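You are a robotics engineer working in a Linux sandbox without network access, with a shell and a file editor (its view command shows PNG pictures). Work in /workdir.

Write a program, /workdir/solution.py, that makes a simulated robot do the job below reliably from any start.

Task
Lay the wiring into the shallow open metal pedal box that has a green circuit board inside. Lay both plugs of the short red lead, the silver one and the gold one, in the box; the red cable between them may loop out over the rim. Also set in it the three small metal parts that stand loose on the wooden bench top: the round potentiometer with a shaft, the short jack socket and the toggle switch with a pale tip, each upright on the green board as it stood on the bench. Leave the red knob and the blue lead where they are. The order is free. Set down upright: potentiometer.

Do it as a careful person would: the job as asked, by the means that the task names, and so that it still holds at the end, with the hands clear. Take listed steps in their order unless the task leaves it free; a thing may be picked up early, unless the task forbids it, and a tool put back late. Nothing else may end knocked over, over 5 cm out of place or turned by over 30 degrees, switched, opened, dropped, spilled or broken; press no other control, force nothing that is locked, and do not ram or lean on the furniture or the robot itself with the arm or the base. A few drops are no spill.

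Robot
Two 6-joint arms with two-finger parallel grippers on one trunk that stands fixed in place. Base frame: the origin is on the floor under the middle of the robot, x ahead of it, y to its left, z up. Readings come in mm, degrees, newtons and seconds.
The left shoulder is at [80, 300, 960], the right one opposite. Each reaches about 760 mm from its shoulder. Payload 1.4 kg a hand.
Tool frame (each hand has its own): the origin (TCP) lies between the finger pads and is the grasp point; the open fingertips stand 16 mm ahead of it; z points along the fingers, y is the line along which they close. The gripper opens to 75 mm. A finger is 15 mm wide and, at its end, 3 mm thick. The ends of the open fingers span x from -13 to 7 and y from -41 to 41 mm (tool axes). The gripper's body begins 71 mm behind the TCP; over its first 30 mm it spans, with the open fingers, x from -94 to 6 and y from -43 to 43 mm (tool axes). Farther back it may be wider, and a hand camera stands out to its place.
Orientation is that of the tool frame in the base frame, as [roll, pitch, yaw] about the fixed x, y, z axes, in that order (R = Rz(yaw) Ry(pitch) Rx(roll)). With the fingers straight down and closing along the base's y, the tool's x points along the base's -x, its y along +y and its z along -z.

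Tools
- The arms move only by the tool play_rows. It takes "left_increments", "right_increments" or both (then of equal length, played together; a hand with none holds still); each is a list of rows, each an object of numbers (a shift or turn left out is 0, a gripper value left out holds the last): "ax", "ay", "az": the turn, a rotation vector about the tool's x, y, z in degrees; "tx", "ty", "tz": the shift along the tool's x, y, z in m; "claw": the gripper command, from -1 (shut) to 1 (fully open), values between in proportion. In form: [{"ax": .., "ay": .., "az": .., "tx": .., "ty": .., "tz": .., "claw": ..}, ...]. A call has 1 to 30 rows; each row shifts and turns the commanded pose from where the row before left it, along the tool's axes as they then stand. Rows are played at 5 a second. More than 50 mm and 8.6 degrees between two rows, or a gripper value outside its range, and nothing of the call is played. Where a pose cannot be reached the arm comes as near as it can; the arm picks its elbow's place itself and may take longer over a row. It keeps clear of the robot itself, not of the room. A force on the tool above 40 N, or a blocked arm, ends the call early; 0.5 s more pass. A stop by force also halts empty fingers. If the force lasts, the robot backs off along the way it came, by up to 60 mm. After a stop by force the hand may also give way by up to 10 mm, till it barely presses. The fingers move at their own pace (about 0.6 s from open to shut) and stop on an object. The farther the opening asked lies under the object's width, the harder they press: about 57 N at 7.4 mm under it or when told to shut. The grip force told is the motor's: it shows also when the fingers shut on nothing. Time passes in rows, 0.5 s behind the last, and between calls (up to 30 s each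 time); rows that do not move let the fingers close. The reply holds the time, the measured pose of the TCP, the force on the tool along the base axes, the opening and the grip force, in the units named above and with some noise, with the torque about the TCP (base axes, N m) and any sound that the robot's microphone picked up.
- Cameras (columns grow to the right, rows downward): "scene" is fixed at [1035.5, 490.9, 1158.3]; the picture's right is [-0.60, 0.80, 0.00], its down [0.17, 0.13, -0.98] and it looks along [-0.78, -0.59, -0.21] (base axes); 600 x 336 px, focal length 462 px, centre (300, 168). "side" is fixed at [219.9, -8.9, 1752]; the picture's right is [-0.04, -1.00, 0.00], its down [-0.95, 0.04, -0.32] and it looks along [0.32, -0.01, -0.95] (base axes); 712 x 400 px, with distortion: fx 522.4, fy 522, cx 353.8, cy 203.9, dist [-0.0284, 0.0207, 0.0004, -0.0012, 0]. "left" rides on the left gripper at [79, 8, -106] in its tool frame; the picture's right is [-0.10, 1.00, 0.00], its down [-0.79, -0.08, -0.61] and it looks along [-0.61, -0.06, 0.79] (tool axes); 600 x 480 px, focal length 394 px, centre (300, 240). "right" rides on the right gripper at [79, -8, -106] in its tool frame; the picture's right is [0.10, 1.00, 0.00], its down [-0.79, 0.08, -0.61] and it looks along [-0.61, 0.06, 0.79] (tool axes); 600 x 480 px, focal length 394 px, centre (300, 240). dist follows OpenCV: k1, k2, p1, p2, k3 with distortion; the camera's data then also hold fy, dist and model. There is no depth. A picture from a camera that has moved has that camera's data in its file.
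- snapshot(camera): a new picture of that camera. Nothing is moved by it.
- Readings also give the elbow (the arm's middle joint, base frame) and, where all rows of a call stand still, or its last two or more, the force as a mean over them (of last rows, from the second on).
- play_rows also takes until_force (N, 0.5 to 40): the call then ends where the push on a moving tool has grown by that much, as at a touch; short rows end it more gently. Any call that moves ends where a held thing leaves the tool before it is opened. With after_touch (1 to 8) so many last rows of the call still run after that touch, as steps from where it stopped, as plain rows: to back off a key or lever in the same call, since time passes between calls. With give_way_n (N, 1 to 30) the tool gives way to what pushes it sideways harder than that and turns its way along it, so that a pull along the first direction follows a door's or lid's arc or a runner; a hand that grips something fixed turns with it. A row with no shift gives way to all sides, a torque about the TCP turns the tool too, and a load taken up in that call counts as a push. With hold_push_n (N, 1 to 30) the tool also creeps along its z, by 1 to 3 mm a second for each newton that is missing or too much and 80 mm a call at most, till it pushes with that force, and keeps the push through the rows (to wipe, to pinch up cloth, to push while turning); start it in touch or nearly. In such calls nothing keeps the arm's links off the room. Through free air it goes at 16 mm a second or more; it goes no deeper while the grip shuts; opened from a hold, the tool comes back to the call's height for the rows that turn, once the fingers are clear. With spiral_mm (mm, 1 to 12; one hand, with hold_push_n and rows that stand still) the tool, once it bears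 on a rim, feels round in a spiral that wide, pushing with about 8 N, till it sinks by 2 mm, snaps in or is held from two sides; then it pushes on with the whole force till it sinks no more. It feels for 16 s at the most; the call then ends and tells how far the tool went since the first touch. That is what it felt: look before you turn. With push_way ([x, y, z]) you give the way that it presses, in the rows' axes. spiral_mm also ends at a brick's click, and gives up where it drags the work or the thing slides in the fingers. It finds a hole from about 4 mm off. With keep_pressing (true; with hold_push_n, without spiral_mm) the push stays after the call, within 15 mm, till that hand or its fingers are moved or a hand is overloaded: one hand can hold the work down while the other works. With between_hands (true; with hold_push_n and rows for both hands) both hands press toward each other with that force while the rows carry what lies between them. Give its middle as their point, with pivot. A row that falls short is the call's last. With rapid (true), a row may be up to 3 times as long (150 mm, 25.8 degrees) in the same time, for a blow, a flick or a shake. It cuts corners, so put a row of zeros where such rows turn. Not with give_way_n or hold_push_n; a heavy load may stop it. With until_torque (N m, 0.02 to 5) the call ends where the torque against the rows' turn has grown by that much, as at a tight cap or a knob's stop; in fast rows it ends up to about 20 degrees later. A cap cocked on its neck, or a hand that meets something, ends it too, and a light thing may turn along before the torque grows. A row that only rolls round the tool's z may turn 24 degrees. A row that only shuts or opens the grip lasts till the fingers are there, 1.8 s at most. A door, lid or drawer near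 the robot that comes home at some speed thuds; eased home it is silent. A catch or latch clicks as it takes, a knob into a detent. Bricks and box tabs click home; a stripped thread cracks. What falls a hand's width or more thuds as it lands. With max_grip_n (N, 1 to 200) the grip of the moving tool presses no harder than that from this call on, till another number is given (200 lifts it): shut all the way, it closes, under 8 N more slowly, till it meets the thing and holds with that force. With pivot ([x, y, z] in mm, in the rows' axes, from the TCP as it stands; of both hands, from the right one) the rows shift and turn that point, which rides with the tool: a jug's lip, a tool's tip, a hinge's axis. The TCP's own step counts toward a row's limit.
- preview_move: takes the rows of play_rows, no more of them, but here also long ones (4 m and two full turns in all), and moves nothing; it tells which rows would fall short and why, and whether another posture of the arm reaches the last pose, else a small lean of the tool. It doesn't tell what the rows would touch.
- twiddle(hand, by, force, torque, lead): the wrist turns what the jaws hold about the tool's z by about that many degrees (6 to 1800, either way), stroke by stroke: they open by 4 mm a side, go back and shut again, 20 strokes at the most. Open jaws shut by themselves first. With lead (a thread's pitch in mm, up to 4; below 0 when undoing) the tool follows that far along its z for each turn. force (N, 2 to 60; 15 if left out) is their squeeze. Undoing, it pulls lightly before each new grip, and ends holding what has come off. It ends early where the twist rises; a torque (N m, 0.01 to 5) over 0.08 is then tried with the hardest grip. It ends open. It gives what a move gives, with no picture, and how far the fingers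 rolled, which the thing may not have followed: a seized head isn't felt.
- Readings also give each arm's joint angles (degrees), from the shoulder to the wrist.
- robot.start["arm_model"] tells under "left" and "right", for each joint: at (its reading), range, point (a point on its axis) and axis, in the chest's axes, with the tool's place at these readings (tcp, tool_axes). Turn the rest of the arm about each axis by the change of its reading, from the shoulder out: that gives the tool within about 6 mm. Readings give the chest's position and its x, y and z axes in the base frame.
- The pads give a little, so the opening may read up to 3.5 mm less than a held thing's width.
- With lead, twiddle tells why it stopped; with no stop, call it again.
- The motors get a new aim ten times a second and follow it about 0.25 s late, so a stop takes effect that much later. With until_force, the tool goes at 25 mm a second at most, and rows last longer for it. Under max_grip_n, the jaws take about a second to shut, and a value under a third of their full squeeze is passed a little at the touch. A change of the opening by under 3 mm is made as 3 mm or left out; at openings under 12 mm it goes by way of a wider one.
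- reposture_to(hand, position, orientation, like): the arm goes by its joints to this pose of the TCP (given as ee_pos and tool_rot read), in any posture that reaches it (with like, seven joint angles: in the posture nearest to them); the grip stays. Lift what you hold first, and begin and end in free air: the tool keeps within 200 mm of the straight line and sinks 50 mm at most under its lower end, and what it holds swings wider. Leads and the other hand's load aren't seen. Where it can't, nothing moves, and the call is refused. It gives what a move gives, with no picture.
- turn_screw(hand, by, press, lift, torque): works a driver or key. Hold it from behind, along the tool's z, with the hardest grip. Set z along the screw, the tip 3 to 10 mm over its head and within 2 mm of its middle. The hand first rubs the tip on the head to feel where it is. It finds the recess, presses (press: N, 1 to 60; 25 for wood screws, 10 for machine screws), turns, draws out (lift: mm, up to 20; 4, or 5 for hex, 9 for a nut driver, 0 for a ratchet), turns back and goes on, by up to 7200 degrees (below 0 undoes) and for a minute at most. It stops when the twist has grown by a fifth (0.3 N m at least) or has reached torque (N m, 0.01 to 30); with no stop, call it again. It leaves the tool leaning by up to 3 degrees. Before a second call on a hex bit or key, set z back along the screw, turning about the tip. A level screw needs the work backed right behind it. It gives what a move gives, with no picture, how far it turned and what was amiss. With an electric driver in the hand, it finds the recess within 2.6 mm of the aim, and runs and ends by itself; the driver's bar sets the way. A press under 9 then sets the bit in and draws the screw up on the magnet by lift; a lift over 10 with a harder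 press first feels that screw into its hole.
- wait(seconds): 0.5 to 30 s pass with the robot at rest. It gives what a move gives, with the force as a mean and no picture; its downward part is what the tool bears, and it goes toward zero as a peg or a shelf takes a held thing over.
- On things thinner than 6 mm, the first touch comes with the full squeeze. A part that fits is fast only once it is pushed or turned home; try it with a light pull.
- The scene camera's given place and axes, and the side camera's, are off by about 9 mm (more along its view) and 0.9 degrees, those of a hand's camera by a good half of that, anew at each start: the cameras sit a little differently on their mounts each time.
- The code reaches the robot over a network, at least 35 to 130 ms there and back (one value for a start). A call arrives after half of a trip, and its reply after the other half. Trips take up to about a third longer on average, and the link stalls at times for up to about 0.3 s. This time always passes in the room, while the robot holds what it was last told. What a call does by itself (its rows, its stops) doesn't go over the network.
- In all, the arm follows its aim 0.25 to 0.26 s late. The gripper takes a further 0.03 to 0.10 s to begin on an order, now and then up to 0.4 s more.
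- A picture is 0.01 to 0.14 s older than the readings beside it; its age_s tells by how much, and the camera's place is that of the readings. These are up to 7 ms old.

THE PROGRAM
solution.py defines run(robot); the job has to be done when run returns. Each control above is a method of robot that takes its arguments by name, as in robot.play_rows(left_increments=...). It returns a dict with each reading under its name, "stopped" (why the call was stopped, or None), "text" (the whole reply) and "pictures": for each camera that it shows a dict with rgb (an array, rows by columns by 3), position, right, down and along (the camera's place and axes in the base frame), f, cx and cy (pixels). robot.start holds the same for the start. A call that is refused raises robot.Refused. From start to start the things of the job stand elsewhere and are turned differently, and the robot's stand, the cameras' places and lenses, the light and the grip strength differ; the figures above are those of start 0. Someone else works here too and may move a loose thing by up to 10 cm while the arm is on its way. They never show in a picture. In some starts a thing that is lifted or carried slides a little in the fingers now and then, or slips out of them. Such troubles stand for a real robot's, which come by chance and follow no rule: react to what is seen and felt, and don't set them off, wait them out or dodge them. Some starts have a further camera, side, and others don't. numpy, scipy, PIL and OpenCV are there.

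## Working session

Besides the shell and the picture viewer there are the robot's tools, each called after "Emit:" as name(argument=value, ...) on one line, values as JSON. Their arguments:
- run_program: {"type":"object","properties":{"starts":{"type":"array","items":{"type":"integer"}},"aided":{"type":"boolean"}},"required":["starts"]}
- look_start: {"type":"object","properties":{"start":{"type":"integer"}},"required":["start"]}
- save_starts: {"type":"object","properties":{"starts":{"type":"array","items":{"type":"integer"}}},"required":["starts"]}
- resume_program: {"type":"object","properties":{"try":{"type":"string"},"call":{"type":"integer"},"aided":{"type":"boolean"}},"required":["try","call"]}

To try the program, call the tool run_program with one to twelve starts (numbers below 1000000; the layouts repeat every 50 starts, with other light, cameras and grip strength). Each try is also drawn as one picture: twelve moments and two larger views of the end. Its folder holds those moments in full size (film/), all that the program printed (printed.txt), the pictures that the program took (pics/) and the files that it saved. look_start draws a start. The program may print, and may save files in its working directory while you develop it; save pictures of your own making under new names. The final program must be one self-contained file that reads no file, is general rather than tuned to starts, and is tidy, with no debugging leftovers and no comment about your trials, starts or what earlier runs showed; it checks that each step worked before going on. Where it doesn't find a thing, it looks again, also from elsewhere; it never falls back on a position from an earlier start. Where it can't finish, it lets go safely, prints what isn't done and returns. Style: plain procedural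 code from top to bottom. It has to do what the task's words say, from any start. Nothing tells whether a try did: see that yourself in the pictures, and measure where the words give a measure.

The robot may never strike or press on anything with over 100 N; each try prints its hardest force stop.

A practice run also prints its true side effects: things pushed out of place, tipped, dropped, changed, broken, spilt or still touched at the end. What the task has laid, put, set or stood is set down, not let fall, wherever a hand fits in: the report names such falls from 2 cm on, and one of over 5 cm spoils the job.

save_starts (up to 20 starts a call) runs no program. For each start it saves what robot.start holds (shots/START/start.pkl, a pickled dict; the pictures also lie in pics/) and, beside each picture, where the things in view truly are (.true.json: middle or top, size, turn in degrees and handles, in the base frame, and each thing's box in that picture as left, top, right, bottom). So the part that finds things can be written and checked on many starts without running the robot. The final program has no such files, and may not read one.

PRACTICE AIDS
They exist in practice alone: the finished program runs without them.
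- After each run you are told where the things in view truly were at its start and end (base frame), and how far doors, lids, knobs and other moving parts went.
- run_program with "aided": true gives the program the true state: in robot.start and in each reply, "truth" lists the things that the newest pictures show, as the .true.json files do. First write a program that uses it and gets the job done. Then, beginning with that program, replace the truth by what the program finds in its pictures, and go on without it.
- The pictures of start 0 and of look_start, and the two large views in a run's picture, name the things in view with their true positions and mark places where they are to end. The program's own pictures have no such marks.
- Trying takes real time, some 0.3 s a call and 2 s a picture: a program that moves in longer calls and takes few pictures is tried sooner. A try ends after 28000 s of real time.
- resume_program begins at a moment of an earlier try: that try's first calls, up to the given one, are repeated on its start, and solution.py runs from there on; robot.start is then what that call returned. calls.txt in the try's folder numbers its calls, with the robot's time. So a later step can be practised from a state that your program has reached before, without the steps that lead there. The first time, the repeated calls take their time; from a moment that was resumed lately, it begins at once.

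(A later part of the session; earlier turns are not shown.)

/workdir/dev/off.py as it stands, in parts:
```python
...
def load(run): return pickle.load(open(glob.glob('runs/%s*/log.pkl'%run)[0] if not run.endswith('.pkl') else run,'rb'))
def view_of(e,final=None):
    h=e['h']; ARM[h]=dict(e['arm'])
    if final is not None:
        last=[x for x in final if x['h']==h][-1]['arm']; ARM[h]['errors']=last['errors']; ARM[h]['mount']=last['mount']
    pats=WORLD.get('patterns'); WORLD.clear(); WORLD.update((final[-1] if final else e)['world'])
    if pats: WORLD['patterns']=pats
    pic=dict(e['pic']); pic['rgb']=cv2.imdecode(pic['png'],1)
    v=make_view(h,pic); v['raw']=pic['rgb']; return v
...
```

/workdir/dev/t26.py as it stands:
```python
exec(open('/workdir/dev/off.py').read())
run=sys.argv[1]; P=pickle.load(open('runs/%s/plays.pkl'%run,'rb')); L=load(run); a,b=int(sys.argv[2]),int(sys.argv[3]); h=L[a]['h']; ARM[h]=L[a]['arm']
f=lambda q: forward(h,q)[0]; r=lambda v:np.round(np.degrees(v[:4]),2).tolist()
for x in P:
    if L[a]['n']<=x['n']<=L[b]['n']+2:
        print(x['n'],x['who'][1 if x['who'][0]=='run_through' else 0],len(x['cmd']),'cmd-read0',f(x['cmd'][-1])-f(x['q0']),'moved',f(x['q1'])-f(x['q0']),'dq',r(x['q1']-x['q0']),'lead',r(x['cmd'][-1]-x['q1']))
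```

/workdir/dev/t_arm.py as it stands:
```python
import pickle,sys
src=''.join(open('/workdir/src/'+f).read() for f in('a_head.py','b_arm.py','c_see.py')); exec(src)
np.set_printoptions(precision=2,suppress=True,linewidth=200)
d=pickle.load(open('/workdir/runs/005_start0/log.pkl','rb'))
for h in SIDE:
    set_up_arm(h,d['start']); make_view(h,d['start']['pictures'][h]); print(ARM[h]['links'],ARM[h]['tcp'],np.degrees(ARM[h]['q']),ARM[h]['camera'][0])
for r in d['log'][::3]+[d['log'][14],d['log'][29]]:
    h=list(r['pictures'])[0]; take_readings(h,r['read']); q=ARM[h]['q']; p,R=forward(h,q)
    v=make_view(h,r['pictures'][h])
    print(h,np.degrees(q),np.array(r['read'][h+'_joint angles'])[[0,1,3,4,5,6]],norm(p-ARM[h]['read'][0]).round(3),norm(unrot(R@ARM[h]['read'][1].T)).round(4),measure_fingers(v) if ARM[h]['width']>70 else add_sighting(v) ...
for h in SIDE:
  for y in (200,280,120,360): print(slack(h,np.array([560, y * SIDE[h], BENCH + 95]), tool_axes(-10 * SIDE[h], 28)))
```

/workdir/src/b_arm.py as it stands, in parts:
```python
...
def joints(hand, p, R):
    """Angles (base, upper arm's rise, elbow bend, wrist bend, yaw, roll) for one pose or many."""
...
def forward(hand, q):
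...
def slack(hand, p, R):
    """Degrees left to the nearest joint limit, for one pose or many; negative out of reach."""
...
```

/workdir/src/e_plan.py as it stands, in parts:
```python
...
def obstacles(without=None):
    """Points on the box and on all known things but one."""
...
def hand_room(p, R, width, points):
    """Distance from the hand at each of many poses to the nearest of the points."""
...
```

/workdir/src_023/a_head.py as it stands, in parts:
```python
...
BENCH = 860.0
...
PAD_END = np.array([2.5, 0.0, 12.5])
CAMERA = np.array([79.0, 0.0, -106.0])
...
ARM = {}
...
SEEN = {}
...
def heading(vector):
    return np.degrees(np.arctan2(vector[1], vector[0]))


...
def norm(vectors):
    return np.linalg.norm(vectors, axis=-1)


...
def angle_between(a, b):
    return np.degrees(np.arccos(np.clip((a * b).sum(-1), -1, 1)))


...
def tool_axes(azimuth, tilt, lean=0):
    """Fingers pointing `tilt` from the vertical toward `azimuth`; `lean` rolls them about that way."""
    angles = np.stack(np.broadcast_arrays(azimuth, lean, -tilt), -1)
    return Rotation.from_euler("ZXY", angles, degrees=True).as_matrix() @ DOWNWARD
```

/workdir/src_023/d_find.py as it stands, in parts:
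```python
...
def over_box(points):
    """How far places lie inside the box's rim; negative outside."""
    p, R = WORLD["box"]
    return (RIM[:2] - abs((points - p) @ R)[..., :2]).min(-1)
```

```bash
cd /workdir && cat > dev/t35.py <<'P'
exec(open('/workdir/dev/off.py').read())
import time
def plan2(hand,name,target,in_hand,width,misfit,leans):
    swivel, tilt, lean = np.reshape(np.meshgrid(np.arange(-72,73,4),np.arange(24,59,2),leans),(3,-1))
    R = tool_axes(heading(target - ARM[hand]["base"]) + swivel, tilt, lean)
    p = target - R @ in_hand
    reach = slack(hand, p, R)
    cost = misfit(R, tilt) + 0.04 * abs(swivel) + 0.2 * abs(lean) + 0.3 * np.maximum(14 - reach, 0)
    cost += 0.01 * np.maximum(50 - np.degrees(joints(hand, p, R)[:, 2]), 0) ** 2
    cost[(reach < 2) | ((p + R @ CAMERA)[:, 2] < BENCH + 33)] = np.inf
    best = np.argsort(cost)[:2000]
    pts=obstacles(name); 
    room = hand_room(p[best], R[best], width, pts)
    cost = cost[best] + np.maximum(9 - room, 0) + 4 * np.maximum(3 - room, 0)
    k=cost.argmin(); b=best[k]
    return '%4.1f(r%4.1f t%d l%d sk%d)'%(cost[k],room[k],tilt[b],lean[b],abs(angle_between(R[b][:,1],SEEN[name][1])-90))
for d in sys.argv[1:]:
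    L=load(d); e=[e for e in L if e['tag'][2]=='approach' and 'silver plug' in e['placed']][0]
    view_of(e); SEEN.clear(); SEEN.update(e['seen']); name='gold plug'; p,u=SEEN[name]; print(d,[int(-over_box(p+s*u)) for s in (-40,-20,0,20)])
    def misfit(R,tilt):
        skew = abs(angle_between(R[:, :, 1], u) - 90); return skew*(0.1+skew/50)+0.03*(tilt-40)**2
    for leans in ([-10,-5,0,5,10],[-24,-17,-10,-5,0,5,10,17,24]):
        for w in (30,24):
            t=time.time(); print('  lean',leans[-1],'w',w,*['s%d:'%s+plan2('right',name,p+s*u,PAD_END,w,misfit,leans) for s in (2,-8,-15,12)],'%.2f'%(time.time()-t))
P
python dev/t35.py 026_start65 019_start29 019_start52 017_start10 023_start59; grep "grasp gold\|closed\|TROUB" runs/019_start{29,52}/notes.txt | tail -30 | cut -c1-120
```

```text
026_start65 [45, 28, 10, 17]
  lean 10 w 30 s2:42.6(r-2.7 t46 l10 sk11) s-8:12.9(r 2.8 t46 l0 sk11) s-15: 5.6(r 4.4 t44 l0 sk0) s12:61.0(r-6.4 t46 l10 sk12) 0.39
  lean 10 w 24 s2:40.2(r-3.1 t46 l10 sk0) s-8:10.3(r 2.9 t46 l10 sk0) s-15: 4.7(r 4.9 t42 l0 sk0) s12:47.5(r-3.7 t46 l10 sk12) 0.32
  lean 24 w 30 s2:36.0(r-1.7 t44 l24 sk3) s-8:11.1(r 4.5 t44 l24 sk3) s-15: 5.6(r 4.4 t44 l0 sk0) s12:41.4(r-2.9 t40 l24 sk3) 0.43
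  lean 24 w 24 s2:34.9(r-0.8 t44 l24 sk11) s-8: 9.9(r 3.1 t42 l17 sk0) s-15: 4.7(r 4.9 t42 l0 sk0) s12:28.7(r-0.5 t38 l24 sk0) 0.39
019_start29 [13, 6, 15, 23]
  lean 10 w 30 s2:61.5(r-6.3 t34 l10 sk7) s-8:72.1(r-9.3 t36 l10 sk0) s-15:80.4(r-11.1 t36 l10 sk4) s12:49.4(r-4.9 t40 l10 sk3) 0.38
  lean 10 w 24 s2:53.4(r-5.6 t38 l10 sk0) s-8:66.4(r-7.7 t34 l10 sk8) s-15:75.6(r-9.3 t32 l10 sk8) s12:43.6(r-3.3 t38 l10 sk7) 0.31
  lean 24 w 30 s2:45.7(r-3.5 t40 l24 sk3) s-8:60.2(r-6.3 t42 l24 sk3) s-15:68.1(r-7.8 t40 l24 sk3) s12:33.7(r-0.4 t38 l24 sk7) 0.33
  lean 24 w 24 s2:40.9(r-1.8 t36 l24 sk7) s-8:52.9(r-4.6 t38 l24 sk0) s-15:61.6(r-6.4 t36 l24 sk4) s12:29.5(r 0.1 t42 l24 sk0) 0.33
019_start52 [28, 23, 17, 12]
  lean 10 w 30 s2:30.4(r-0.9 t44 l10 sk8) s-8:18.6(r 1.0 t44 l10 sk0) s-15:10.9(r 2.6 t44 l10 sk0) s12:41.3(r-3.4 t44 l10 sk4) 0.30
  lean 10 w 24 s2:17.5(r 1.2 t44 l10 sk0) s-8: 8.5(r 3.0 t42 l10 sk0) s-15: 6.9(r 4.5 t42 l10 sk0) s12:30.0(r-1.3 t44 l10 sk0) 0.30
  lean 24 w 30 s2:23.0(r 0.8 t44 l24 sk3) s-8:11.8(r 2.9 t42 l24 sk0) s-15:10.0(r 4.2 t42 l24 sk0) s12:35.1(r-1.8 t40 l24 sk0) 0.32
  lean 24 w 24 s2:11.6(r 3.0 t44 l24 sk0) s-8: 8.5(r 3.0 t42 l10 sk0) s-15: 6.9(r 4.5 t42 l10 sk0) s12:23.6(r 0.9 t44 l24 sk6) 0.32
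017_start10 [8, 13, 24, 35]
  lean 10 w 30 s2:43.3(r-3.2 t42 l10 sk3) s-8:56.7(r-5.9 t40 l10 sk3) s-15:65.9(r-8.1 t40 l10 sk3) s12:33.2(r-1.3 t46 l10 sk3) 0.30
  lean 10 w 24 s2:39.1(r-2.2 t42 l10 sk7) s-8:51.7(r-5.2 t44 l10 sk4) s-15:60.5(r-6.4 t38 l10 sk7) s12:28.2(r 0.1 t44 l10 sk3) 0.32
  lean 24 w 30 s2:24.2(r 1.1 t42 l24 sk7) s-8:39.6(r-1.5 t38 l24 sk10) s-15:50.9(r-3.4 t36 l24 sk7) s12:14.8(r 4.4 t44 l24 sk3) 0.37
  lean 24 w 24 s2:20.4(r 2.4 t40 l24 sk10) s-8:33.7(r-0.9 t42 l24 sk0) s-15:45.7(r-3.1 t42 l24 sk3) s12:13.6(r 4.9 t44 l24 sk7) 0.33
023_start59 [38, 30, 23, 16]
  lean 10 w 30 s2: 9.2(r 3.3 t42 l10 sk5) s-8: 6.5(r 4.6 t44 l5 sk2) s-15: 4.3(r 7.3 t40 l10 sk2) s12:21.6(r 1.3 t46 l10 sk10) 0.30
  lean 10 w 24 s2: 6.4(r 5.3 t42 l10 sk1) s-8: 3.9(r 7.8 t42 l10 sk1) s-15: 2.5(r 8.3 t42 l5 sk1) s12:10.1(r 2.9 t46 l10 sk1) 0.33
  lean 24 w 30 s2: 9.2(r 3.3 t42 l10 sk5) s-8: 6.5(r 4.6 t44 l5 sk2) s-15: 4.3(r 7.3 t40 l10 sk2) s12:14.6(r 2.4 t42 l24 sk2) 0.35
  lean 24 w 24 s2: 6.4(r 5.3 t42 l10 sk1) s-8: 3.9(r 7.8 t42 l10 sk1) s-15: 2.5(r 8.3 t42 l5 sk1) s12: 9.4(r 3.4 t40 l17 sk1) 0.33
runs/019_start52/notes.txt:[16] closed 7.8 [ 9.3  0.  27.1]
runs/019_start52/notes.txt:[17] TROUBLE injected drop
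runs/019_start52/notes.txt:[22] closed 7.8 [ 8.  -0.  23.4]
runs/019_start52/notes.txt:[28] closed 4.8 [14.8  0.  30.8]
runs/019_start52/notes.txt:[29] TROUBLE injected drop
runs/019_start52/notes.txt:[39] closed 6.3 [23.6 -0.  31.8]
runs/019_start52/notes.txt:[40] TROUBLE injected drop
runs/019_start52/notes.txt:[59] TROUBLE the toggle is not to be found
runs/019_start52/notes.txt:[72] TROUBLE the toggle is not to be found
runs/019_start52/notes.txt:[91] TROUBLE the toggle is not to be found
runs/019_start52/notes.txt:[110] TROUBLE the toggle is not to be found
runs/019_start52/notes.txt:[117] closed 13.7 [ 5.   0.  10.5]
runs/019_start52/notes.txt:[118] TROUBLE injected drop
runs/019_start52/notes.txt:[122] closed 0.0 [ 4.  0. 13.]
runs/019_start52/notes.txt:[122] TROUBLE the fingers got no proper hold of the silver plug
runs/019_start52/notes.txt:[126] TROUBLE the fingers do not get down to the silver plug
runs/019_start52/notes.txt:[130] closed 13.3 [ 6.9  0.  11.6]
runs/019_start52/notes.txt:[134] grasp gold plug tilt 35 43 az 23 w 24
runs/019_start52/notes.txt:[135] grasp gold plug tilt 35 47 az 30 w 24
runs/019_start52/notes.txt:[137] TROUBLE the fingers do not get down to the gold plug
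runs/019_start52/notes.txt:[139] grasp gold plug tilt 30 41 az 24 w 24
runs/019_start52/notes.txt:[141] TROUBLE the fingers do not get down to the gold plug
runs/019_start52/notes.txt:[143] grasp gold plug tilt 30 39 az 24 w 24
runs/019_start52/notes.txt:[145] TROUBLE the right arm was stopped (None)
runs/019_start52/notes.txt:[145] TROUBLE the right arm was stopped (None)
runs/019_start52/notes.txt:[147] grasp gold plug tilt 30 37 az 25 w 24
runs/019_start52/notes.txt:[149] TROUBLE the fingers do not get down to the gold plug
runs/019_start52/notes.txt:[151] grasp gold plug tilt 32 39 az 28 w 24
runs/019_start52/notes.txt:[152] grasp gold plug tilt 32 37 az 21 w 24
runs/019_start52/notes.txt:[154] TROUBLE the fingers do not get down to the gold plug
```

```bash
cd /workdir && python dev/t26.py 026_start65 46 48; python dev/t26.py 026_start65 50 54; grep -rn "stopped" dev/e[2-9].py dev/t_arm.py dev/lib0.py | head
```

```text
137 glide 10 cmd-read0 [ -4.5  -0.5 -40.7] moved [  3.7   5.1 -16.9] dq [0.3, -2.53, -0.21, -2.03] lead [-0.07, -1.85, 0.45, 1.49]
139 glide 5 cmd-read0 [-4.5 -9.7 -8.7] moved [-2.2 -4.9  1.6] dq [-0.41, -0.24, -1.87, 3.64] lead [-0.16, -0.92, -0.13, 0.99]
140 glide 7 cmd-read0 [ -4.1  -5.  -27.7] moved [ 3.5  4.4 -2.2] dq [0.02, -0.19, 1.45, -3.6] lead [-0.19, -1.79, 0.76, 1.34]
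141 nudge 3 cmd-read0 [-12.  -13.4 -29.1] moved [-0.2 -0.8  0. ] dq [-0.09, -0.03, -0.16, 0.34] lead [-0.4, -1.82, 0.92, 2.49]
142 glide 9 cmd-read0 [ 3.3  0.8 39.1] moved [-3.9 -5.9  4.4] dq [-0.15, 1.14, 0.13, 1.96] lead [0.15, 3.07, -0.13, -1.97]
143 travel 9 cmd-read0 [-65.7  63.9  72.9] moved [-67.   59.7  80.2] dq [14.52, -6.63, -38.08, 49.08] lead [0.18, -0.43, 0.99, -1.48]
145 travel 5 cmd-read0 [ 16.3 -74.8  -4.8] moved [ 14.2 -76.9  -2.4] dq [-8.75, -0.19, -0.71, 4.62] lead [-0.13, 0.62, 1.8, -2.04]
149 glide 11 cmd-read0 [  1.    7.7 -41.3] moved [  4.9   2.7 -22.2] dq [0.18, -3.48, -1.26, -0.84] lead [0.22, -2.29, -0.09, -0.23]
151 glide 5 cmd-read0 [-8.   7.7 -6.4] moved [-2.3 -0.5  2.1] dq [0.05, 0.01, -0.92, 1.83] lead [0.55, -1.17, -0.44, 0.82]
152 glide 7 cmd-read0 [ -7.2   7.8 -26. ] moved [-0.8 -0.8 -7.3] dq [0.01, -0.02, 1.72, -1.95] lead [0.54, -2.03, 0.37, -0.5]
154 glide 4 cmd-read0 [-4.  10.1 -1.7] moved [-4.2 -0.6  3. ] dq [0.07, -0.06, -1.55, 3.14] lead [0.58, -1.37, -0.98, -0.31]
155 glide 6 cmd-read0 [ -1.3  10.4 -22.2] moved [ 3.4  2.4 -4.3] dq [0.13, -0.27, 1.13, -2.64] lead [0.45, -1.99, 0.42, -0.93]
157 glide 9 cmd-read0 [ 3.1  2.9 38.4] moved [-0.2 -1.9 32.8] dq [-0.01, 4.24, 0.74, 0.47] lead [0.16, -0.0, -0.53, -0.75]
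158 travel 7 cmd-read0 [-66.6  68.4  51.5] moved [-68.7  64.2  57.7] dq [14.5, -5.61, -29.59, 39.28] lead [0.25, -1.4, -1.05, -0.02]
160 travel 5 cmd-read0 [ 20.4 -69.4  -3.6] moved [ 17.8 -71.4   4.3] dq [-8.23, -1.12, -3.68, 5.67] lead [-0.15, -0.83, 0.35, -0.94]
dev/e6.py:24:            note(k,'tip',tp+tR@(TIP*[1,0,1])-spot,'cmd-read',ARM[h]['command'][0]-ARM[h]['read'][0],'F',np.array(r['left_contact_force']),r['stopped'],'cam',(tp+tR@CAMERA)-UP*BENCH)
dev/lib0.py:43:    note(h,'t',r['t'],'cmd',p0.round(1),'err',(P-p0).round(1),np.degrees(unrot(RR@R0.T)).round(1),'F',r[h+'_contact_force'],'w',r[h+'_width'],r['stopped'],'q',r[h+'_joint angles'])
```

```bash
cd /workdir && grep -n "release\|touched\|truth\| load " runs/026_start175/notes.txt | cut -c1-150; python dev/t26.py 026_start175 16 17;  python dev/t26.py 026_start175 28 29; cat > dev/t36.py <<'P'
exec(open('/workdir/dev/off.py').read())
for d in sorted(sum([glob.glob('runs/%s*'%a) for a in sys.argv[1:]],[])):
    P=pickle.load(open(d+'/plays.pkl','rb')); L=load(d.split('/')[1])
    for e in L: ARM[e['h']]=e['arm']
    out=[]; k=s=0
    for i,x in enumerate(P):
        k+=x['who'][1]=='touch_down'; s+=x['who'][1]=='settle'
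        if x['who'][0]=='set_fingers':
            h=x['h']; f=lambda q: forward(h,q)[0]
            out.append('%s%d+%d:%.0f/%.1f'%(x['who'][1][0],s,k,norm(f(x['c0'])-f(x['q0'])),norm(f(x['q1'])-f(x['q0'])))); k=s=0
    print(d[5:],*out)
P
python dev/t36.py 026
```

```text
16:[16] load jack 1 [ 1.4 -0.2  0.7] [-0.1  0.   1. ] 1 0.3 7.8 | err [ 1.5 -3.7  1.2] tilt 5 yaw -73.0
18:[16] release jack tilt 52 az -38 miss 3
19:[16] touched [ 2.  -1.7  1. ]
20:[17] load jack 1 [-0.2 -0.1 -0. ] [-0.  0.  1.] 3 0.24 7.8 | err [ 1.4 -3.8 -0.4] tilt 0 yaw -73.0
21:[17]    truth | err [-0.5 -2.2 -0.5] tilt 0 yaw -73.0
32:[22] load potentiometer 1 [ 2.6 -1.5  0.8] [-0.1  0.1  1. ] 1 0.5 4.7 | err [ 3.1 -6.  -0.2] tilt 5 yaw -128.0
34:[22] release potentiometer tilt 54 az -36 miss 3
35:[22] touched [ 1.5 -0.6  1.4]
36:[23] load potentiometer 1 [-0.1  0.4 -0. ] [-0.  0.  1.] 1 0.65 4.7 | err [ 2.4 -5.   0.2] tilt 2 yaw -124.0
37:[23]    truth | err [ 1.4 -5.4 -0.5] tilt 2 yaw -124.0
49:[28] load toggle 1 [0.8 0.2 1. ] [ 0. -0.  1.] 4 0.27 6.5 | err [ 4.4 -5.1  0.6] tilt 2 yaw 121.0
51:[28] release toggle tilt 56 az -48 miss 1
52:[28] touched [ 1.1 -1.   1.5]
53:[29] load toggle 1 [-0.4  0.9  0.1] [-0.  0.  1.] 1 0.36 6.5 | err [ 5.7 -2.4 -0.8] tilt 3 yaw 112.0
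54:[29]    truth | err [ 5.2 -2.7 -1.5] tilt 3 yaw 112.0
72:[37] load silver plug 1 [ 1.2 -0.4  0. ] [1.  0.2 0. ] 1 0.37 13.5 | err [-0.1  1.   2.2] tilt 89 yaw -153.0
74:[37] release silver plug tilt 44 az 13 miss 2
75:[37] touched [-1.6 -0.4  1.4]
76:[38] load silver plug 1 [-0.9 -0.4  0.1] [1.  0.2 0. ] 1 0.37 13.5 | err [-2.8 -0.9  1.2] tilt 89 yaw -173.0
77:[38]    truth | err [ 0.3 -0.4  0. ] tilt 89 yaw -173.0
95:[45] load gold plug 1 [ 0.1 -1.4  0.8] [1.  0.1 0. ] 1 0.41 13.5 | err [-1.4  1.3  2.5] tilt 87 yaw -100.0
97:[45] release gold plug tilt 42 az 16 miss 3
98:[45] touched [2.4 0.3 0.4]
99:[46] load gold plug 1 [ 1.  -0.1  0.4] [ 1.   0.2 -0. ] 1 0.35 13.5 | err [-1.5 -4.1  1.9] tilt 90 yaw -79.0
100:[46]    truth | err [-4.6 -3.2  1. ] tilt 90 yaw -79.0
42 glide 5 cmd-read0 [ -3.4   0.1 -13.9] moved [-2.2  1.8 -9.6] dq [-0.13, -1.23, -1.37, 2.04] lead [-0.19, -0.49, -0.19, 0.06]
43 glide 5 cmd-read0 [ -2.1  -2.  -15. ] moved [-0.4  0.2 -9.2] dq [0.02, -0.06, 1.85, -1.71] lead [-0.21, -0.4, 0.36, -0.45]
44 nudge 3 cmd-read0 [-1.8 -2.1 -7.8] moved [ 0.2 -0.5 -0.1] dq [-0.03, 0.07, 0.28, -0.41] lead [-0.19, -0.66, 0.08, -0.09]
45 nudge 3 cmd-read0 [-2.  -1.6 -9.5] moved [ 1.2 -1.1 -0. ] dq [-0.04, -0.27, -0.31, -0.26] lead [-0.14, -0.57, 0.39, 0.13]
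46 nudge 3 cmd-read0 [ -4.4  -0.3 -11.6] moved [ 0.2 -0.4 -0.3] dq [0.02, -0.04, 0.05, -0.19] lead [-0.21, -0.64, 0.34, 0.62]
47 nudge 3 cmd-read0 [ -5.7   0.8 -12.9] moved [-0.1  0.  -0.1] dq [-0.04, -0.22, -0.52, 0.5] lead [-0.19, -0.47, 0.85, 0.52]
48 nudge 3 cmd-read0 [ -6.6   1.5 -14.4] moved [ 0.  -0.3  0.3] dq [-0.02, 0.18, 0.4, -0.42] lead [-0.17, -0.69, 0.45, 1.32]
49 nudge 3 cmd-read0 [ -7.7   2.8 -16.4] moved [-0.3  0.4  0. ] dq [0.02, -0.06, -0.24, 0.38] lead [-0.18, -0.69, 0.69, 1.35]
50 nudge 3 cmd-read0 [ -8.3   3.1 -18.1] moved [-0.8  0.2 -0.4] dq [-0.04, -0.08, -0.25, 0.47] lead [-0.15, -0.69, 0.94, 1.19]
51 nudge 3 cmd-read0 [ -7.5   2.9 -19.2] moved [ 0.1  0.  -0.2] dq [0.01, -0.03, -0.02, -0.02] lead [-0.15, -0.8, 0.96, 1.18]
52 nudge 3 cmd-read0 [ -7.7   2.9 -20.3] moved [ 0.  -0.1  0. ] dq [-0.01, -0.02, -0.05, 0.02] lead [-0.15, -0.91, 1.01, 1.12]
53 nudge 3 cmd-read0 [ -7.7   3.  -21.7] moved [0. 0. 0.] dq [0.0, 0.0, 0.0, 0.0] lead [-0.15, -1.03, 1.01, 1.09]
54 nudge 3 cmd-read0 [ -7.7   3.1 -23. ] moved [ 0.1 -0.2 -0.1] dq [-0.01, 0.05, 0.18, -0.23] lead [-0.14, -1.21, 0.83, 1.29]
55 nudge 3 cmd-read0 [ -7.9   4.  -24.1] moved [0.1 0.1 0. ] dq [0.01, -0.01, -0.01, 0.01] lead [-0.1, -1.28, 0.85, 1.4]
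56 nudge 3 cmd-read0 [ -8.    4.6 -25.3] moved [ 0.7 -0.1  0. ] dq [0.04, -0.25, -0.48, 0.22] lead [-0.09, -1.12, 1.32, 1.28]
57 nudge 3 cmd-read0 [ -9.7   5.4 -26.5] moved [ 0.4 -0.5 -0.6] dq [-0.01, 0.0, 0.27, -0.47] lead [-0.08, -1.14, 1.05, 2.11]
59 set_fingers 4 cmd-read0 [ -4.9   2.9 -13.1] moved [-3.2  3.1 -8. ] dq [0.03, 0.08, 1.13, 0.24] lead [-0.07, -0.65, -0.61, 0.81]
60 glide 9 cmd-read0 [ 1.2 -2.5 43.4] moved [ 2.7 -1.6 30.5] dq [0.05, 2.04, -1.41, 0.85] lead [-0.12, 1.64, 0.96, -0.55]
102 glide 6 cmd-read0 [-3.3  4.  -6.6] moved [ -4.8   3.4 -17.4] dq [1.64, 2.03, 8.46, -7.32] lead [0.2, 1.19, 0.64, -0.84]
103 glide 4 cmd-read0 [1.4 0.5 3.8] moved [ 1.1 -0.9 -3.9] dq [0.01, -0.05, 1.3, -2.06] lead [0.19, 0.97, 0.46, -0.17]
104 nudge 3 cmd-read0 [-0.3  1.9 -8.4] moved [-0.2 -0.2 -0.6] dq [0.01, -0.04, 0.06, -0.09] lead [0.18, -0.49, 0.4, -0.13]
105 nudge 3 cmd-read0 [-0.2  2.1 -9.4] moved [-0.  -0.1 -0.1] dq [-0.01, -0.02, -0.02, -0.01] lead [0.19, -0.63, 0.41, -0.16]
106 nudge 3 cmd-read0 [ -1.1   3.6 -12. ] moved [ 0.1  0.1 -0.2] dq [0.0, -0.08, -0.16, 0.19] lead [0.24, -0.67, 0.58, 0.13]
107 nudge 3 cmd-read0 [ -1.2   3.5 -13.2] moved [0.1 0.  0. ] dq [0.01, -0.02, -0.04, 0.02] lead [0.23, -0.79, 0.62, 0.08]
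108 nudge 3 cmd-read0 [ -1.3   3.5 -14.7] moved [ 0.  -0.1 -0.1] dq [-0.01, -0.02, -0.02, -0.01] lead [0.24, -0.9, 0.63, 0.06]
109 nudge 3 cmd-read0 [ -1.7   4.5 -16.4] moved [ 0.4  0.1 -0.1] dq [0.08, -0.03, 0.03, -0.14] lead [0.2, -0.97, 0.6, 0.46]
110 nudge 3 cmd-read0 [ -2.2   4.4 -17.5] moved [ 0.1 -0.   0. ] dq [0.04, -0.04, -0.08, 0.05] lead [0.16, -1.05, 0.68, 0.39]
111 nudge 3 cmd-read0 [ -2.9   4.5 -18.8] moved [ 0.1 -0.1 -0.1] dq [-0.03, -0.03, -0.02, -0.02] lead [0.16, -1.1, 0.7, 0.55]
113 set_fingers 4 cmd-read0 [-1.4  2.2 -9.4] moved [-0.7  0.5 -4.7] dq [0.0, -0.63, -0.69, 0.99] lead [0.08, 0.08, 1.04, -0.71]
114 glide 9 cmd-read0 [ 1.8 -0.2 40. ] moved [ 1.8 -1.3 24.5] dq [0.0, 2.03, -0.33, 0.01] lead [0.08, 1.71, 0.53, -0.26]
026_start108 p2+0:10/2.2 l2+2:8/1.5 p3+0:4/0.6 l0+0:4/1.0 p2+0:10/1.9 l2+0:4/0.1 p2+0:6/0.2 l3+5:9/1.8 p5+0:4/1.6 l2+3:9/1.2
026_start111 p2+0:4/1.8 l0+2:8/0.4 p0+0:3/1.7 l1+2:9/0.8 p2+0:8/0.5 l4+3:4/0.6 p0+0:2/0.6 l1+3:11/1.6 p11+0:21/2.5 l2+10:14/0.5
026_start175 p0+0:2/0.3 l0+14:28/9.2 p2+0:6/0.8 l0+4:12/0.7 p1+0:6/1.6 l0+8:19/4.8 p0+0:3/1.1 l2+2:7/0.8 p6+0:15/1.1 l4+1:10/0.5
026_start64 p4+0:9/2.3 l1+1:4/0.2 p0+0:7/0.6 l2+2:7/1.2 p1+0:3/1.7 l0+1:6/0.3 p0+0:5/0.8 l1+1:5/1.9 p0+0:7/1.1 l2+0:3/1.8
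026_start65 p1+0:5/0.2 l0+2:8/3.5 p4+0:8/1.1 l4+2:6/0.5 p0+0:4/0.2 l0+1:5/0.6 p0+0:3/1.4 l2+0:5/1.9 p7+0:14/0.6 l2+2:12/1.2
026_start66 p1+0:9/2.9 l0+1:8/0.1 p1+0:3/0.3 l0+1:5/0.3 p1+0:8/2.5 l0+1:10/4.3 p1+0:7/0.6 l2+0:5/2.5 p2+0:3/0.7 l1+0:3/0.1
```

```bash
cd /workdir && ls && cat build.sh final.sh && cat src/a_head.py src/b_arm.py
```

```text
build.sh
dev
final.sh
keep_v1.py
m.png
m1.png
m2.png
m3.png
pics
runs
shots
solution.py
src
src_023
start0
summ.py
#!/bin/bash
cd /workdir; cat src/a_head.py src/b_arm.py src/c_see.py src/d_find.py src/e_plan.py src/f_job.py dev/hooks.py > solution.py; python -c "import ast;ast.parse(open('solution.py').read())" && echo built
#!/bin/bash
cd /workdir; python - <<'P'
import re,ast
text=''.join(open('src/%s.py'%n).read() for n in ('a_head','b_arm','c_see','d_find','e_plan','f_job'))
lines=[l for l in text.split('\n') if not l.lstrip().startswith('note(') and not l.endswith('# dev')]
text=re.sub(r'\n{4,}','\n\n\n','\n'.join(lines)).rstrip()+'\n'
ast.parse(text); assert 'note(' not in text and 'err(' not in text
open('solution.py','w').write(text); print('final',len(text.split('\n')),'lines, longest',max(map(len,text.split('\n'))))
P
"""Lay the red lead's plugs in the pedal box and stand the three loose parts on its board.

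Both hands first find the box and calibrate their arm and camera on the board's resistors.
Each thing is then found, gripped, carried, set down and checked with the hand cameras.
Lengths are mm and a pose is (position, rotation matrix). Heights count from BENCH; the
calibration measures how each arm really stands to it.
"""
import itertools

import cv2
import numpy as np
from scipy.optimize import least_squares
from scipy.spatial.transform import Rotation

BENCH = 860.0
UP = np.array([0.0, 0.0, 1.0])
DOWNWARD = np.diag([-1.0, 1.0, -1.0])
SIDE = {"left": 1, "right": -1}

# The box in its own frame: half length, half width and height.
RIM = np.array([60.0, 47.5, 30.0])
BOARD = np.array([50.0, 38.0, 27.5])
RESISTORS = np.array([[36 - 12 * i, 26 - 11 * j, 29.3] for j in range(3) for i in range(7)])
RESISTOR_COLOURS = np.array([(i + j) % 3 for j in range(3) for i in range(7)])
POSTS = np.array([[-30.0, -22.0, 40.0], [30.0, -22.0, 40.0]])

# Each thing is a stack of cylinders (from, to, radius, colour) along its axis; its pose is
# (origin, axis). Cues are places on the axis whose colour gives it away. It is gripped at
# `grip` on the axis, where it is `width` thick, and needs `room` beside a plug's fingers.
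THINGS = {
    "jack": {
        "shape": [(0, 3.7, 8.65, "brown"), (3.7, 16, 4.55, "grey"), (9, 11, 6.4, "metal"), (16, 16.1, 2.8, "dark")],
        "cues": [(14, "grey"), (2, "brown")], "grip": 15.5, "width": 9.5, "room": 19},
    "potentiometer": {
        "shape": [(0, 10.6, 11.8, "metal"), (10.6, 19, 4.4, "brass"), (19, 30, 2.7, "grey")],
        "cues": [(16, "brass"), (29, "grey")], "grip": 31.5, "width": 6, "room": 24},
    "toggle": {
        "shape": [(0, 15.6, 10.5, None), (15.6, 23, 5.55, "metal"), (23, 39.6, 3.5, "pale")],
        "block": [9, 7, 7.8], "cues": [(27, "pale"), (37, "pale")], "grip": 36.5, "width": 7.5, "room": 29},
    "silver plug": {
        "shape": [(-47.2, -20.4, 3.1, "grey"), (-20.4, 19.1, 7.22, "grey"), (19.1, 30, 3.85, "dark"), (30, 41, 3.25, "red")],
        "cues": [(37, "red"), (0, "grey"), (-35, "grey")], "grip": 2, "width": 15},
    "gold plug": {
        "shape": [(-47.2, -20.4, 3.1, "grey"), (-20.4, 19.1, 7.22, "brass"), (19.1, 30, 3.85, "dark"), (30, 41, 3.25, "red")],
        "cues": [(37, "red"), (0, "brass"), (-35, "grey")], "grip": 2, "width": 15},
}
PARTS = ("jack", "potentiometer", "toggle")
PLUGS = ("silver plug", "gold plug")
PLUG_RADIUS = 7.5

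# The hand in its tool frame.
TIP = np.array([6.0, 1.0, 16.0])
PAD = np.array([-4.5, 0.0, 8.0])
PAD_END = np.array([2.5, 0.0, 12.5])
CAMERA = np.array([79.0, 0.0, -106.0])

# How far a joint trails its command when it turns backward and forward.
FRICTION = np.radians([[-0.15, -0.45, -0.45, -0.3, -0.22, -0.22], [0.15, 0.8, 0.3, 0.3, 0.22, 0.22]])

ARM = {}
WORLD = {}
SEEN = {}
GOAL = {}
GRIPS = {name: [] for name in THINGS}
PLACED = []
RANDOM = np.random.default_rng(0)


class Trouble(Exception):
    """A step did not work out."""


# ---------------------------------------------------------------- geometry

def rot(vector):
    return cv2.Rodrigues(np.asarray(vector, float))[0]


def unrot(R):
    return Rotation.from_matrix(R).as_rotvec()


def turn(degrees):
    return rot(UP * np.radians(degrees))


def heading(vector):
    return np.degrees(np.arctan2(vector[1], vector[0]))


def wrap(degrees, period=360):
    return (degrees + period / 2) % period - period / 2


def norm(vectors):
    return np.linalg.norm(vectors, axis=-1)


def unit(vectors):
    return vectors / (norm(vectors)[..., None] + 1e-9)


def level(degrees):
    """Level unit vectors with these headings."""
    angle = np.radians(degrees)
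    return np.stack([np.cos(angle), np.sin(angle), np.zeros_like(angle)], -1)


def angle_between(a, b):
    return np.degrees(np.arccos(np.clip((a * b).sum(-1), -1, 1)))


def ramp(value, middle, width):
    return np.clip((value - middle) / width + 0.5, 0, 1)


def tool_axes(azimuth, tilt, lean=0):
    """Fingers pointing `tilt` from the vertical toward `azimuth`; `lean` rolls them about that way."""
    angles = np.stack(np.broadcast_arrays(azimuth, lean, -tilt), -1)
    return Rotation.from_euler("ZXY", angles, degrees=True).as_matrix() @ DOWNWARD


# ---------------------------------------------------------------- arm model

def set_up_arm(hand, start):
    model = start["arm_model"][hand]
    base, shoulder, _, elbow, pitch, yaw, roll = np.array(model["point"]) + start["chest position"]
    axis = np.array(model["axis"][6])
    wrist = roll + axis * ((yaw - roll) @ axis)
    tcp = np.array(model["tcp"]) + start["chest position"]
    arm = ARM[hand] = {
        "base": np.array([base[0], base[1], shoulder[2]]),
        "links": [norm((shoulder - base)[:2]), norm(elbow - shoulder), norm(pitch - elbow), norm(wrist - pitch)],
        "tcp": np.array(model["tool_axes"]) @ (tcp - wrist),
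        "errors": np.zeros(13), "mount": np.zeros(3), "sightings": [], "load": None,
    }
    take_readings(hand, start)
    arm["command"] = arm["read"]
    arm["wrist_limit"] = arm["q"][3] + np.radians(model["range"][4][1] - model["at"][4])


def take_readings(hand, reply):
    arm = ARM[hand]
    R = Rotation.from_euler("xyz", reply[hand + "_tool_rot"], degrees=True).as_matrix()
    arm["read"] = np.array(reply[hand + "_ee_pos"]), R
    arm["q"] = joints(hand, *arm["read"])
    arm["width"] = reply[hand + "_width"]


def joints(hand, p, R):
    """Angles (base, upper arm's rise, elbow bend, wrist bend, yaw, roll) for one pose or many."""
    arm = ARM[hand]
    offset, upper, fore, link = arm["links"]
    w = p - R @ arm["tcp"] - arm["base"]
    base = np.arctan2(w[..., 1], w[..., 0])
    M = R @ DOWNWARD
    c, s = np.cos(base)[..., None], np.sin(base)[..., None]
    outward, across = c * M[..., 0, :] + s * M[..., 1, :], c * M[..., 1, :] - s * M[..., 0, :]
    lean = -np.arctan2(outward[..., 2], M[..., 2, 2])
    r = norm(w[..., :2]) - offset - link * np.sin(lean)
    z = w[..., 2] + link * np.cos(lean)
    bend = np.arccos(np.clip((r * r + z * z - upper ** 2 - fore ** 2) / (2 * upper * fore), -1, 1))
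    rise = np.arctan2(z, r) + np.arctan2(fore * np.sin(bend), upper + fore * np.cos(bend))
    return np.stack([base, rise, bend, rise - bend + np.pi / 2 - lean,
                     -np.arcsin(np.clip(across[..., 2], -1, 1)), np.arctan2(across[..., 0], across[..., 1])], -1)


def forward(hand, q):
    arm = ARM[hand]
    offset, upper, fore, link = arm["links"]
    angles = np.array([q[1], q[1] - q[2], q[1] - q[2] - q[3]])
    lengths = np.array([upper, fore, link])
    plane = rot(UP * q[0])
    R = plane @ rot([0, -angles[2] - np.pi / 2, 0]) @ rot([q[4], 0, 0]) @ rot(UP * q[5]) @ DOWNWARD
    wrist = arm["base"] + plane @ [offset + lengths @ np.cos(angles), 0, lengths @ np.sin(angles)]
    return wrist + R @ arm["tcp"], R


def joint_error(q, errors):
    """True minus read angles: an offset in each joint and the sag of those that bear weight."""
    upper, fore, hand = np.cos([q[1], q[1] - q[2], q[1] - q[2] - q[3]])
    sag = errors[6:9] * [1.0 - upper, fore - 0.8, hand - 0.5]
    return np.radians(errors[:6] + np.r_[0, sag, 0, 0])


def true_pose(hand, q=None, errors=None):
    arm = ARM[hand]
    q = arm["q"] if q is None else q
    errors = arm["errors"] if errors is None else errors
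    p, R = forward(hand, q + joint_error(q, errors))
    return p + UP * errors[9], R


def joints_for(hand, p, R):
    """The angles that will be read when the tool truly has this pose."""
    errors = ARM[hand]["errors"]
    q = joints(hand, p - UP * errors[9], R)
    return q - joint_error(q, errors)


def slack(hand, p, R):
    """Degrees left to the nearest joint limit, for one pose or many; negative out of reach."""
    arm = ARM[hand]
    q = np.degrees(joints(hand, p - UP * arm["errors"][9], R))
    bend = q[..., 2]
    q = q - arm["errors"][:6]
    return np.min([np.minimum(bend, q[..., 2]) - 16, np.degrees(arm["wrist_limit"]) - 3 - q[..., 3],
                   110 - q[..., 1], 140 - q[..., 2], 70 - abs(q[..., 4]), 110 - abs(q[..., 5])], axis=0)


# ---------------------------------------------------------------- motion

def play(robot, hand, poses, width=None, **options):
    """Command these poses one row each; Trouble if the arm is stopped. Fingers narrow only from half way on."""
    arm, rows = ARM[hand], []
    for (p0, R0), (p, R) in zip([arm["command"]] + poses, poses):
        step = np.r_[R0.T @ (p - p0) / 1000, np.degrees(unrot(R0.T @ R))]
        rows.append(dict(zip(("tx", "ty", "tz", "ax", "ay", "az"), step.tolist())))
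    if width is not None:
        rows[len(rows) // 2 if width < arm["width"] else 0]["claw"] = float(np.clip(width / 37.5 - 1, -1, 1))
    for first in range(0, len(rows), 30):
        try:
            reply = robot.play_rows(**{hand + "_increments": rows[first:first + 30]}, **options)
        except robot.Refused as refusal:
            raise Trouble(f"a move of the {hand} arm was refused ({refusal})")
        take_readings(hand, reply)
        arm["command"] = poses[:first + 30][-1]
        if reply["stopped"] or norm(arm["read"][0] - arm["command"][0]) > 30:
            arm["command"] = arm["read"]
            raise Trouble(f"the {hand} arm was stopped ({reply['stopped']})")


def leads(hand):
    """How far each joint's command is ahead of its reading."""
    return joints(hand, *ARM[hand]["command"]) - ARM[hand]["q"]


def run_through(robot, hand, path, width=None):
    """Follow joint waypoints, leading each joint a little to make up for its friction."""
    lead, poses = leads(hand), []
    for before, q in zip([ARM[hand]["q"]] + path, path):
        lead = np.clip(lead + (q - before), *FRICTION)
        poses.append(forward(hand, q + lead))
    play(robot, hand, poses, width)


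def lowest(p, R):
    return np.minimum((p + R @ TIP)[..., 2], (p + R @ CAMERA)[..., 2] - 20)


def raised(hand, q, p, height):
    """Joint angles after the shoulder alone has lifted the tool from p by about this height."""
    return q + np.multiply.outer(height / norm((p - ARM[hand]["base"])[..., :2]), np.eye(6)[1])


def above(hand, p, R, height):
    return true_pose(hand, raised(hand, joints_for(hand, p, R), p, height))


def travel(robot, hand, p, R, width=None, pace=30):
    """Swing to a pose, never under the lower of the two ends and just over what is in the way."""
    direct = np.linspace(ARM[hand]["q"], joints_for(hand, p, R), 40)
    ps, Rs = map(np.array, zip(*[true_pose(hand, q) for q in direct]))
    lifts = lift_over(hand, ps, Rs, max(ARM[hand]["width"], width or 0))
    lifts = np.minimum(np.maximum.accumulate(lifts), np.maximum.accumulate(lifts[::-1])[::-1])
    lifts = (lifts - np.maximum(norm((ps[:, None] - ps)[..., :2]) - 8, 0)).max(1)
    lifts = np.maximum(lifts, lowest(ps, Rs)[[0, -1]].min() - lowest(ps, Rs))
    path = np.vstack([direct[0], raised(hand, direct, ps, lifts), direct[-1]])
    poses = [true_pose(hand, q) for q in path]
    times = np.cumsum([0] + [max(norm(p1 - p0) / pace, np.degrees(norm(unrot(R1 @ R0.T))) / 5, 1e-6)
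                             for (p0, R0), (p1, R1) in zip(poses, poses[1:])])
    shares = np.linspace(0, 1, int(1.25 * times[-1]) + 3)[1:]
    moments = times[-1] * (shares + shares ** 2 * (3 - 2 * shares)) / 2
    run_through(robot, hand, list(np.transpose([np.interp(moments, times, angles) for angles in path.T])), width)


def glide(robot, hand, p, R, width=None, pace=8):
    """Move along a straight line."""
    p0, R0 = true_pose(hand)
    twist = unrot(R @ R0.T)
    count = int(max(norm(p - p0) / pace, np.degrees(norm(twist)) / 3)) + 1
    shares = np.minimum(np.arange(1, count + 3) / count, 1)
    run_through(robot, hand, [joints_for(hand, p0 + (p - p0) * s, rot(twist * s) @ R0) for s in shares], width)


def nudge(robot, hand, shift):
    """Shift the tool a little by base, shoulder and wrist; the elbow, which moves by fits, is left alone."""
    q, used = ARM[hand]["q"], np.eye(6)[[0, 1, 3]]
    slopes = [(forward(hand, q + joint / 1000)[0] - forward(hand, q)[0]) * 1000 for joint in used]
    step = np.linalg.solve(np.transpose(slopes), shift) @ used
    lead = np.where(step > 0.001, np.maximum(leads(hand), 0.7 * FRICTION[1]), leads(hand))
    lead = np.where(step < -0.001, np.minimum(lead, 0.7 * FRICTION[0]), lead)
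    play(robot, hand, [forward(hand, q + lead + step * share) for share in (0.5, 1, 1)])


def settle(robot, hand, p, across, height):
    """Nudge the tool until it rests at a position, within these bounds."""
    for attempt in range(6):
        miss = p - true_pose(hand)[0]
        miss *= abs(miss) > np.array([0.7 * across, 0.7 * across, height])
        if norm(miss[:2]) < across and not miss[2] or abs(leads(hand)[:4]).max() > np.radians(1.8):
            return
        nudge(robot, hand, np.clip(0.8 * miss, -4, 4))


def rise(robot, hand, height):
    """Lift the hand until the readings show that it has gained this height."""
    top = true_pose(hand)[0][2] + height
    for attempt in range(3):
        p, R = true_pose(hand)
        if p[2] < top:
            glide(robot, hand, *above(hand, p, R, top - p[2] + 6), pace=5)


def set_fingers(robot, hand, width, **options):
    """Work the fingers with the arm at rest, eased if the shoulder pulls; their opening then tells what they hold."""
    for attempt in range(2):
        pose = ARM[hand]["command"]
        if abs(leads(hand)[1]) > np.radians(1.1):
            pose = forward(hand, ARM[hand]["q"] + leads(hand) / 2)
        try:
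            return play(robot, hand, [pose] * 4, width, **options)
        except Trouble:
            continue


def park(robot, hand):
    travel(robot, hand, ARM[hand]["base"] + [250, 70 * SIDE[hand], 60], tool_axes(10 * SIDE[hand], 25))
```

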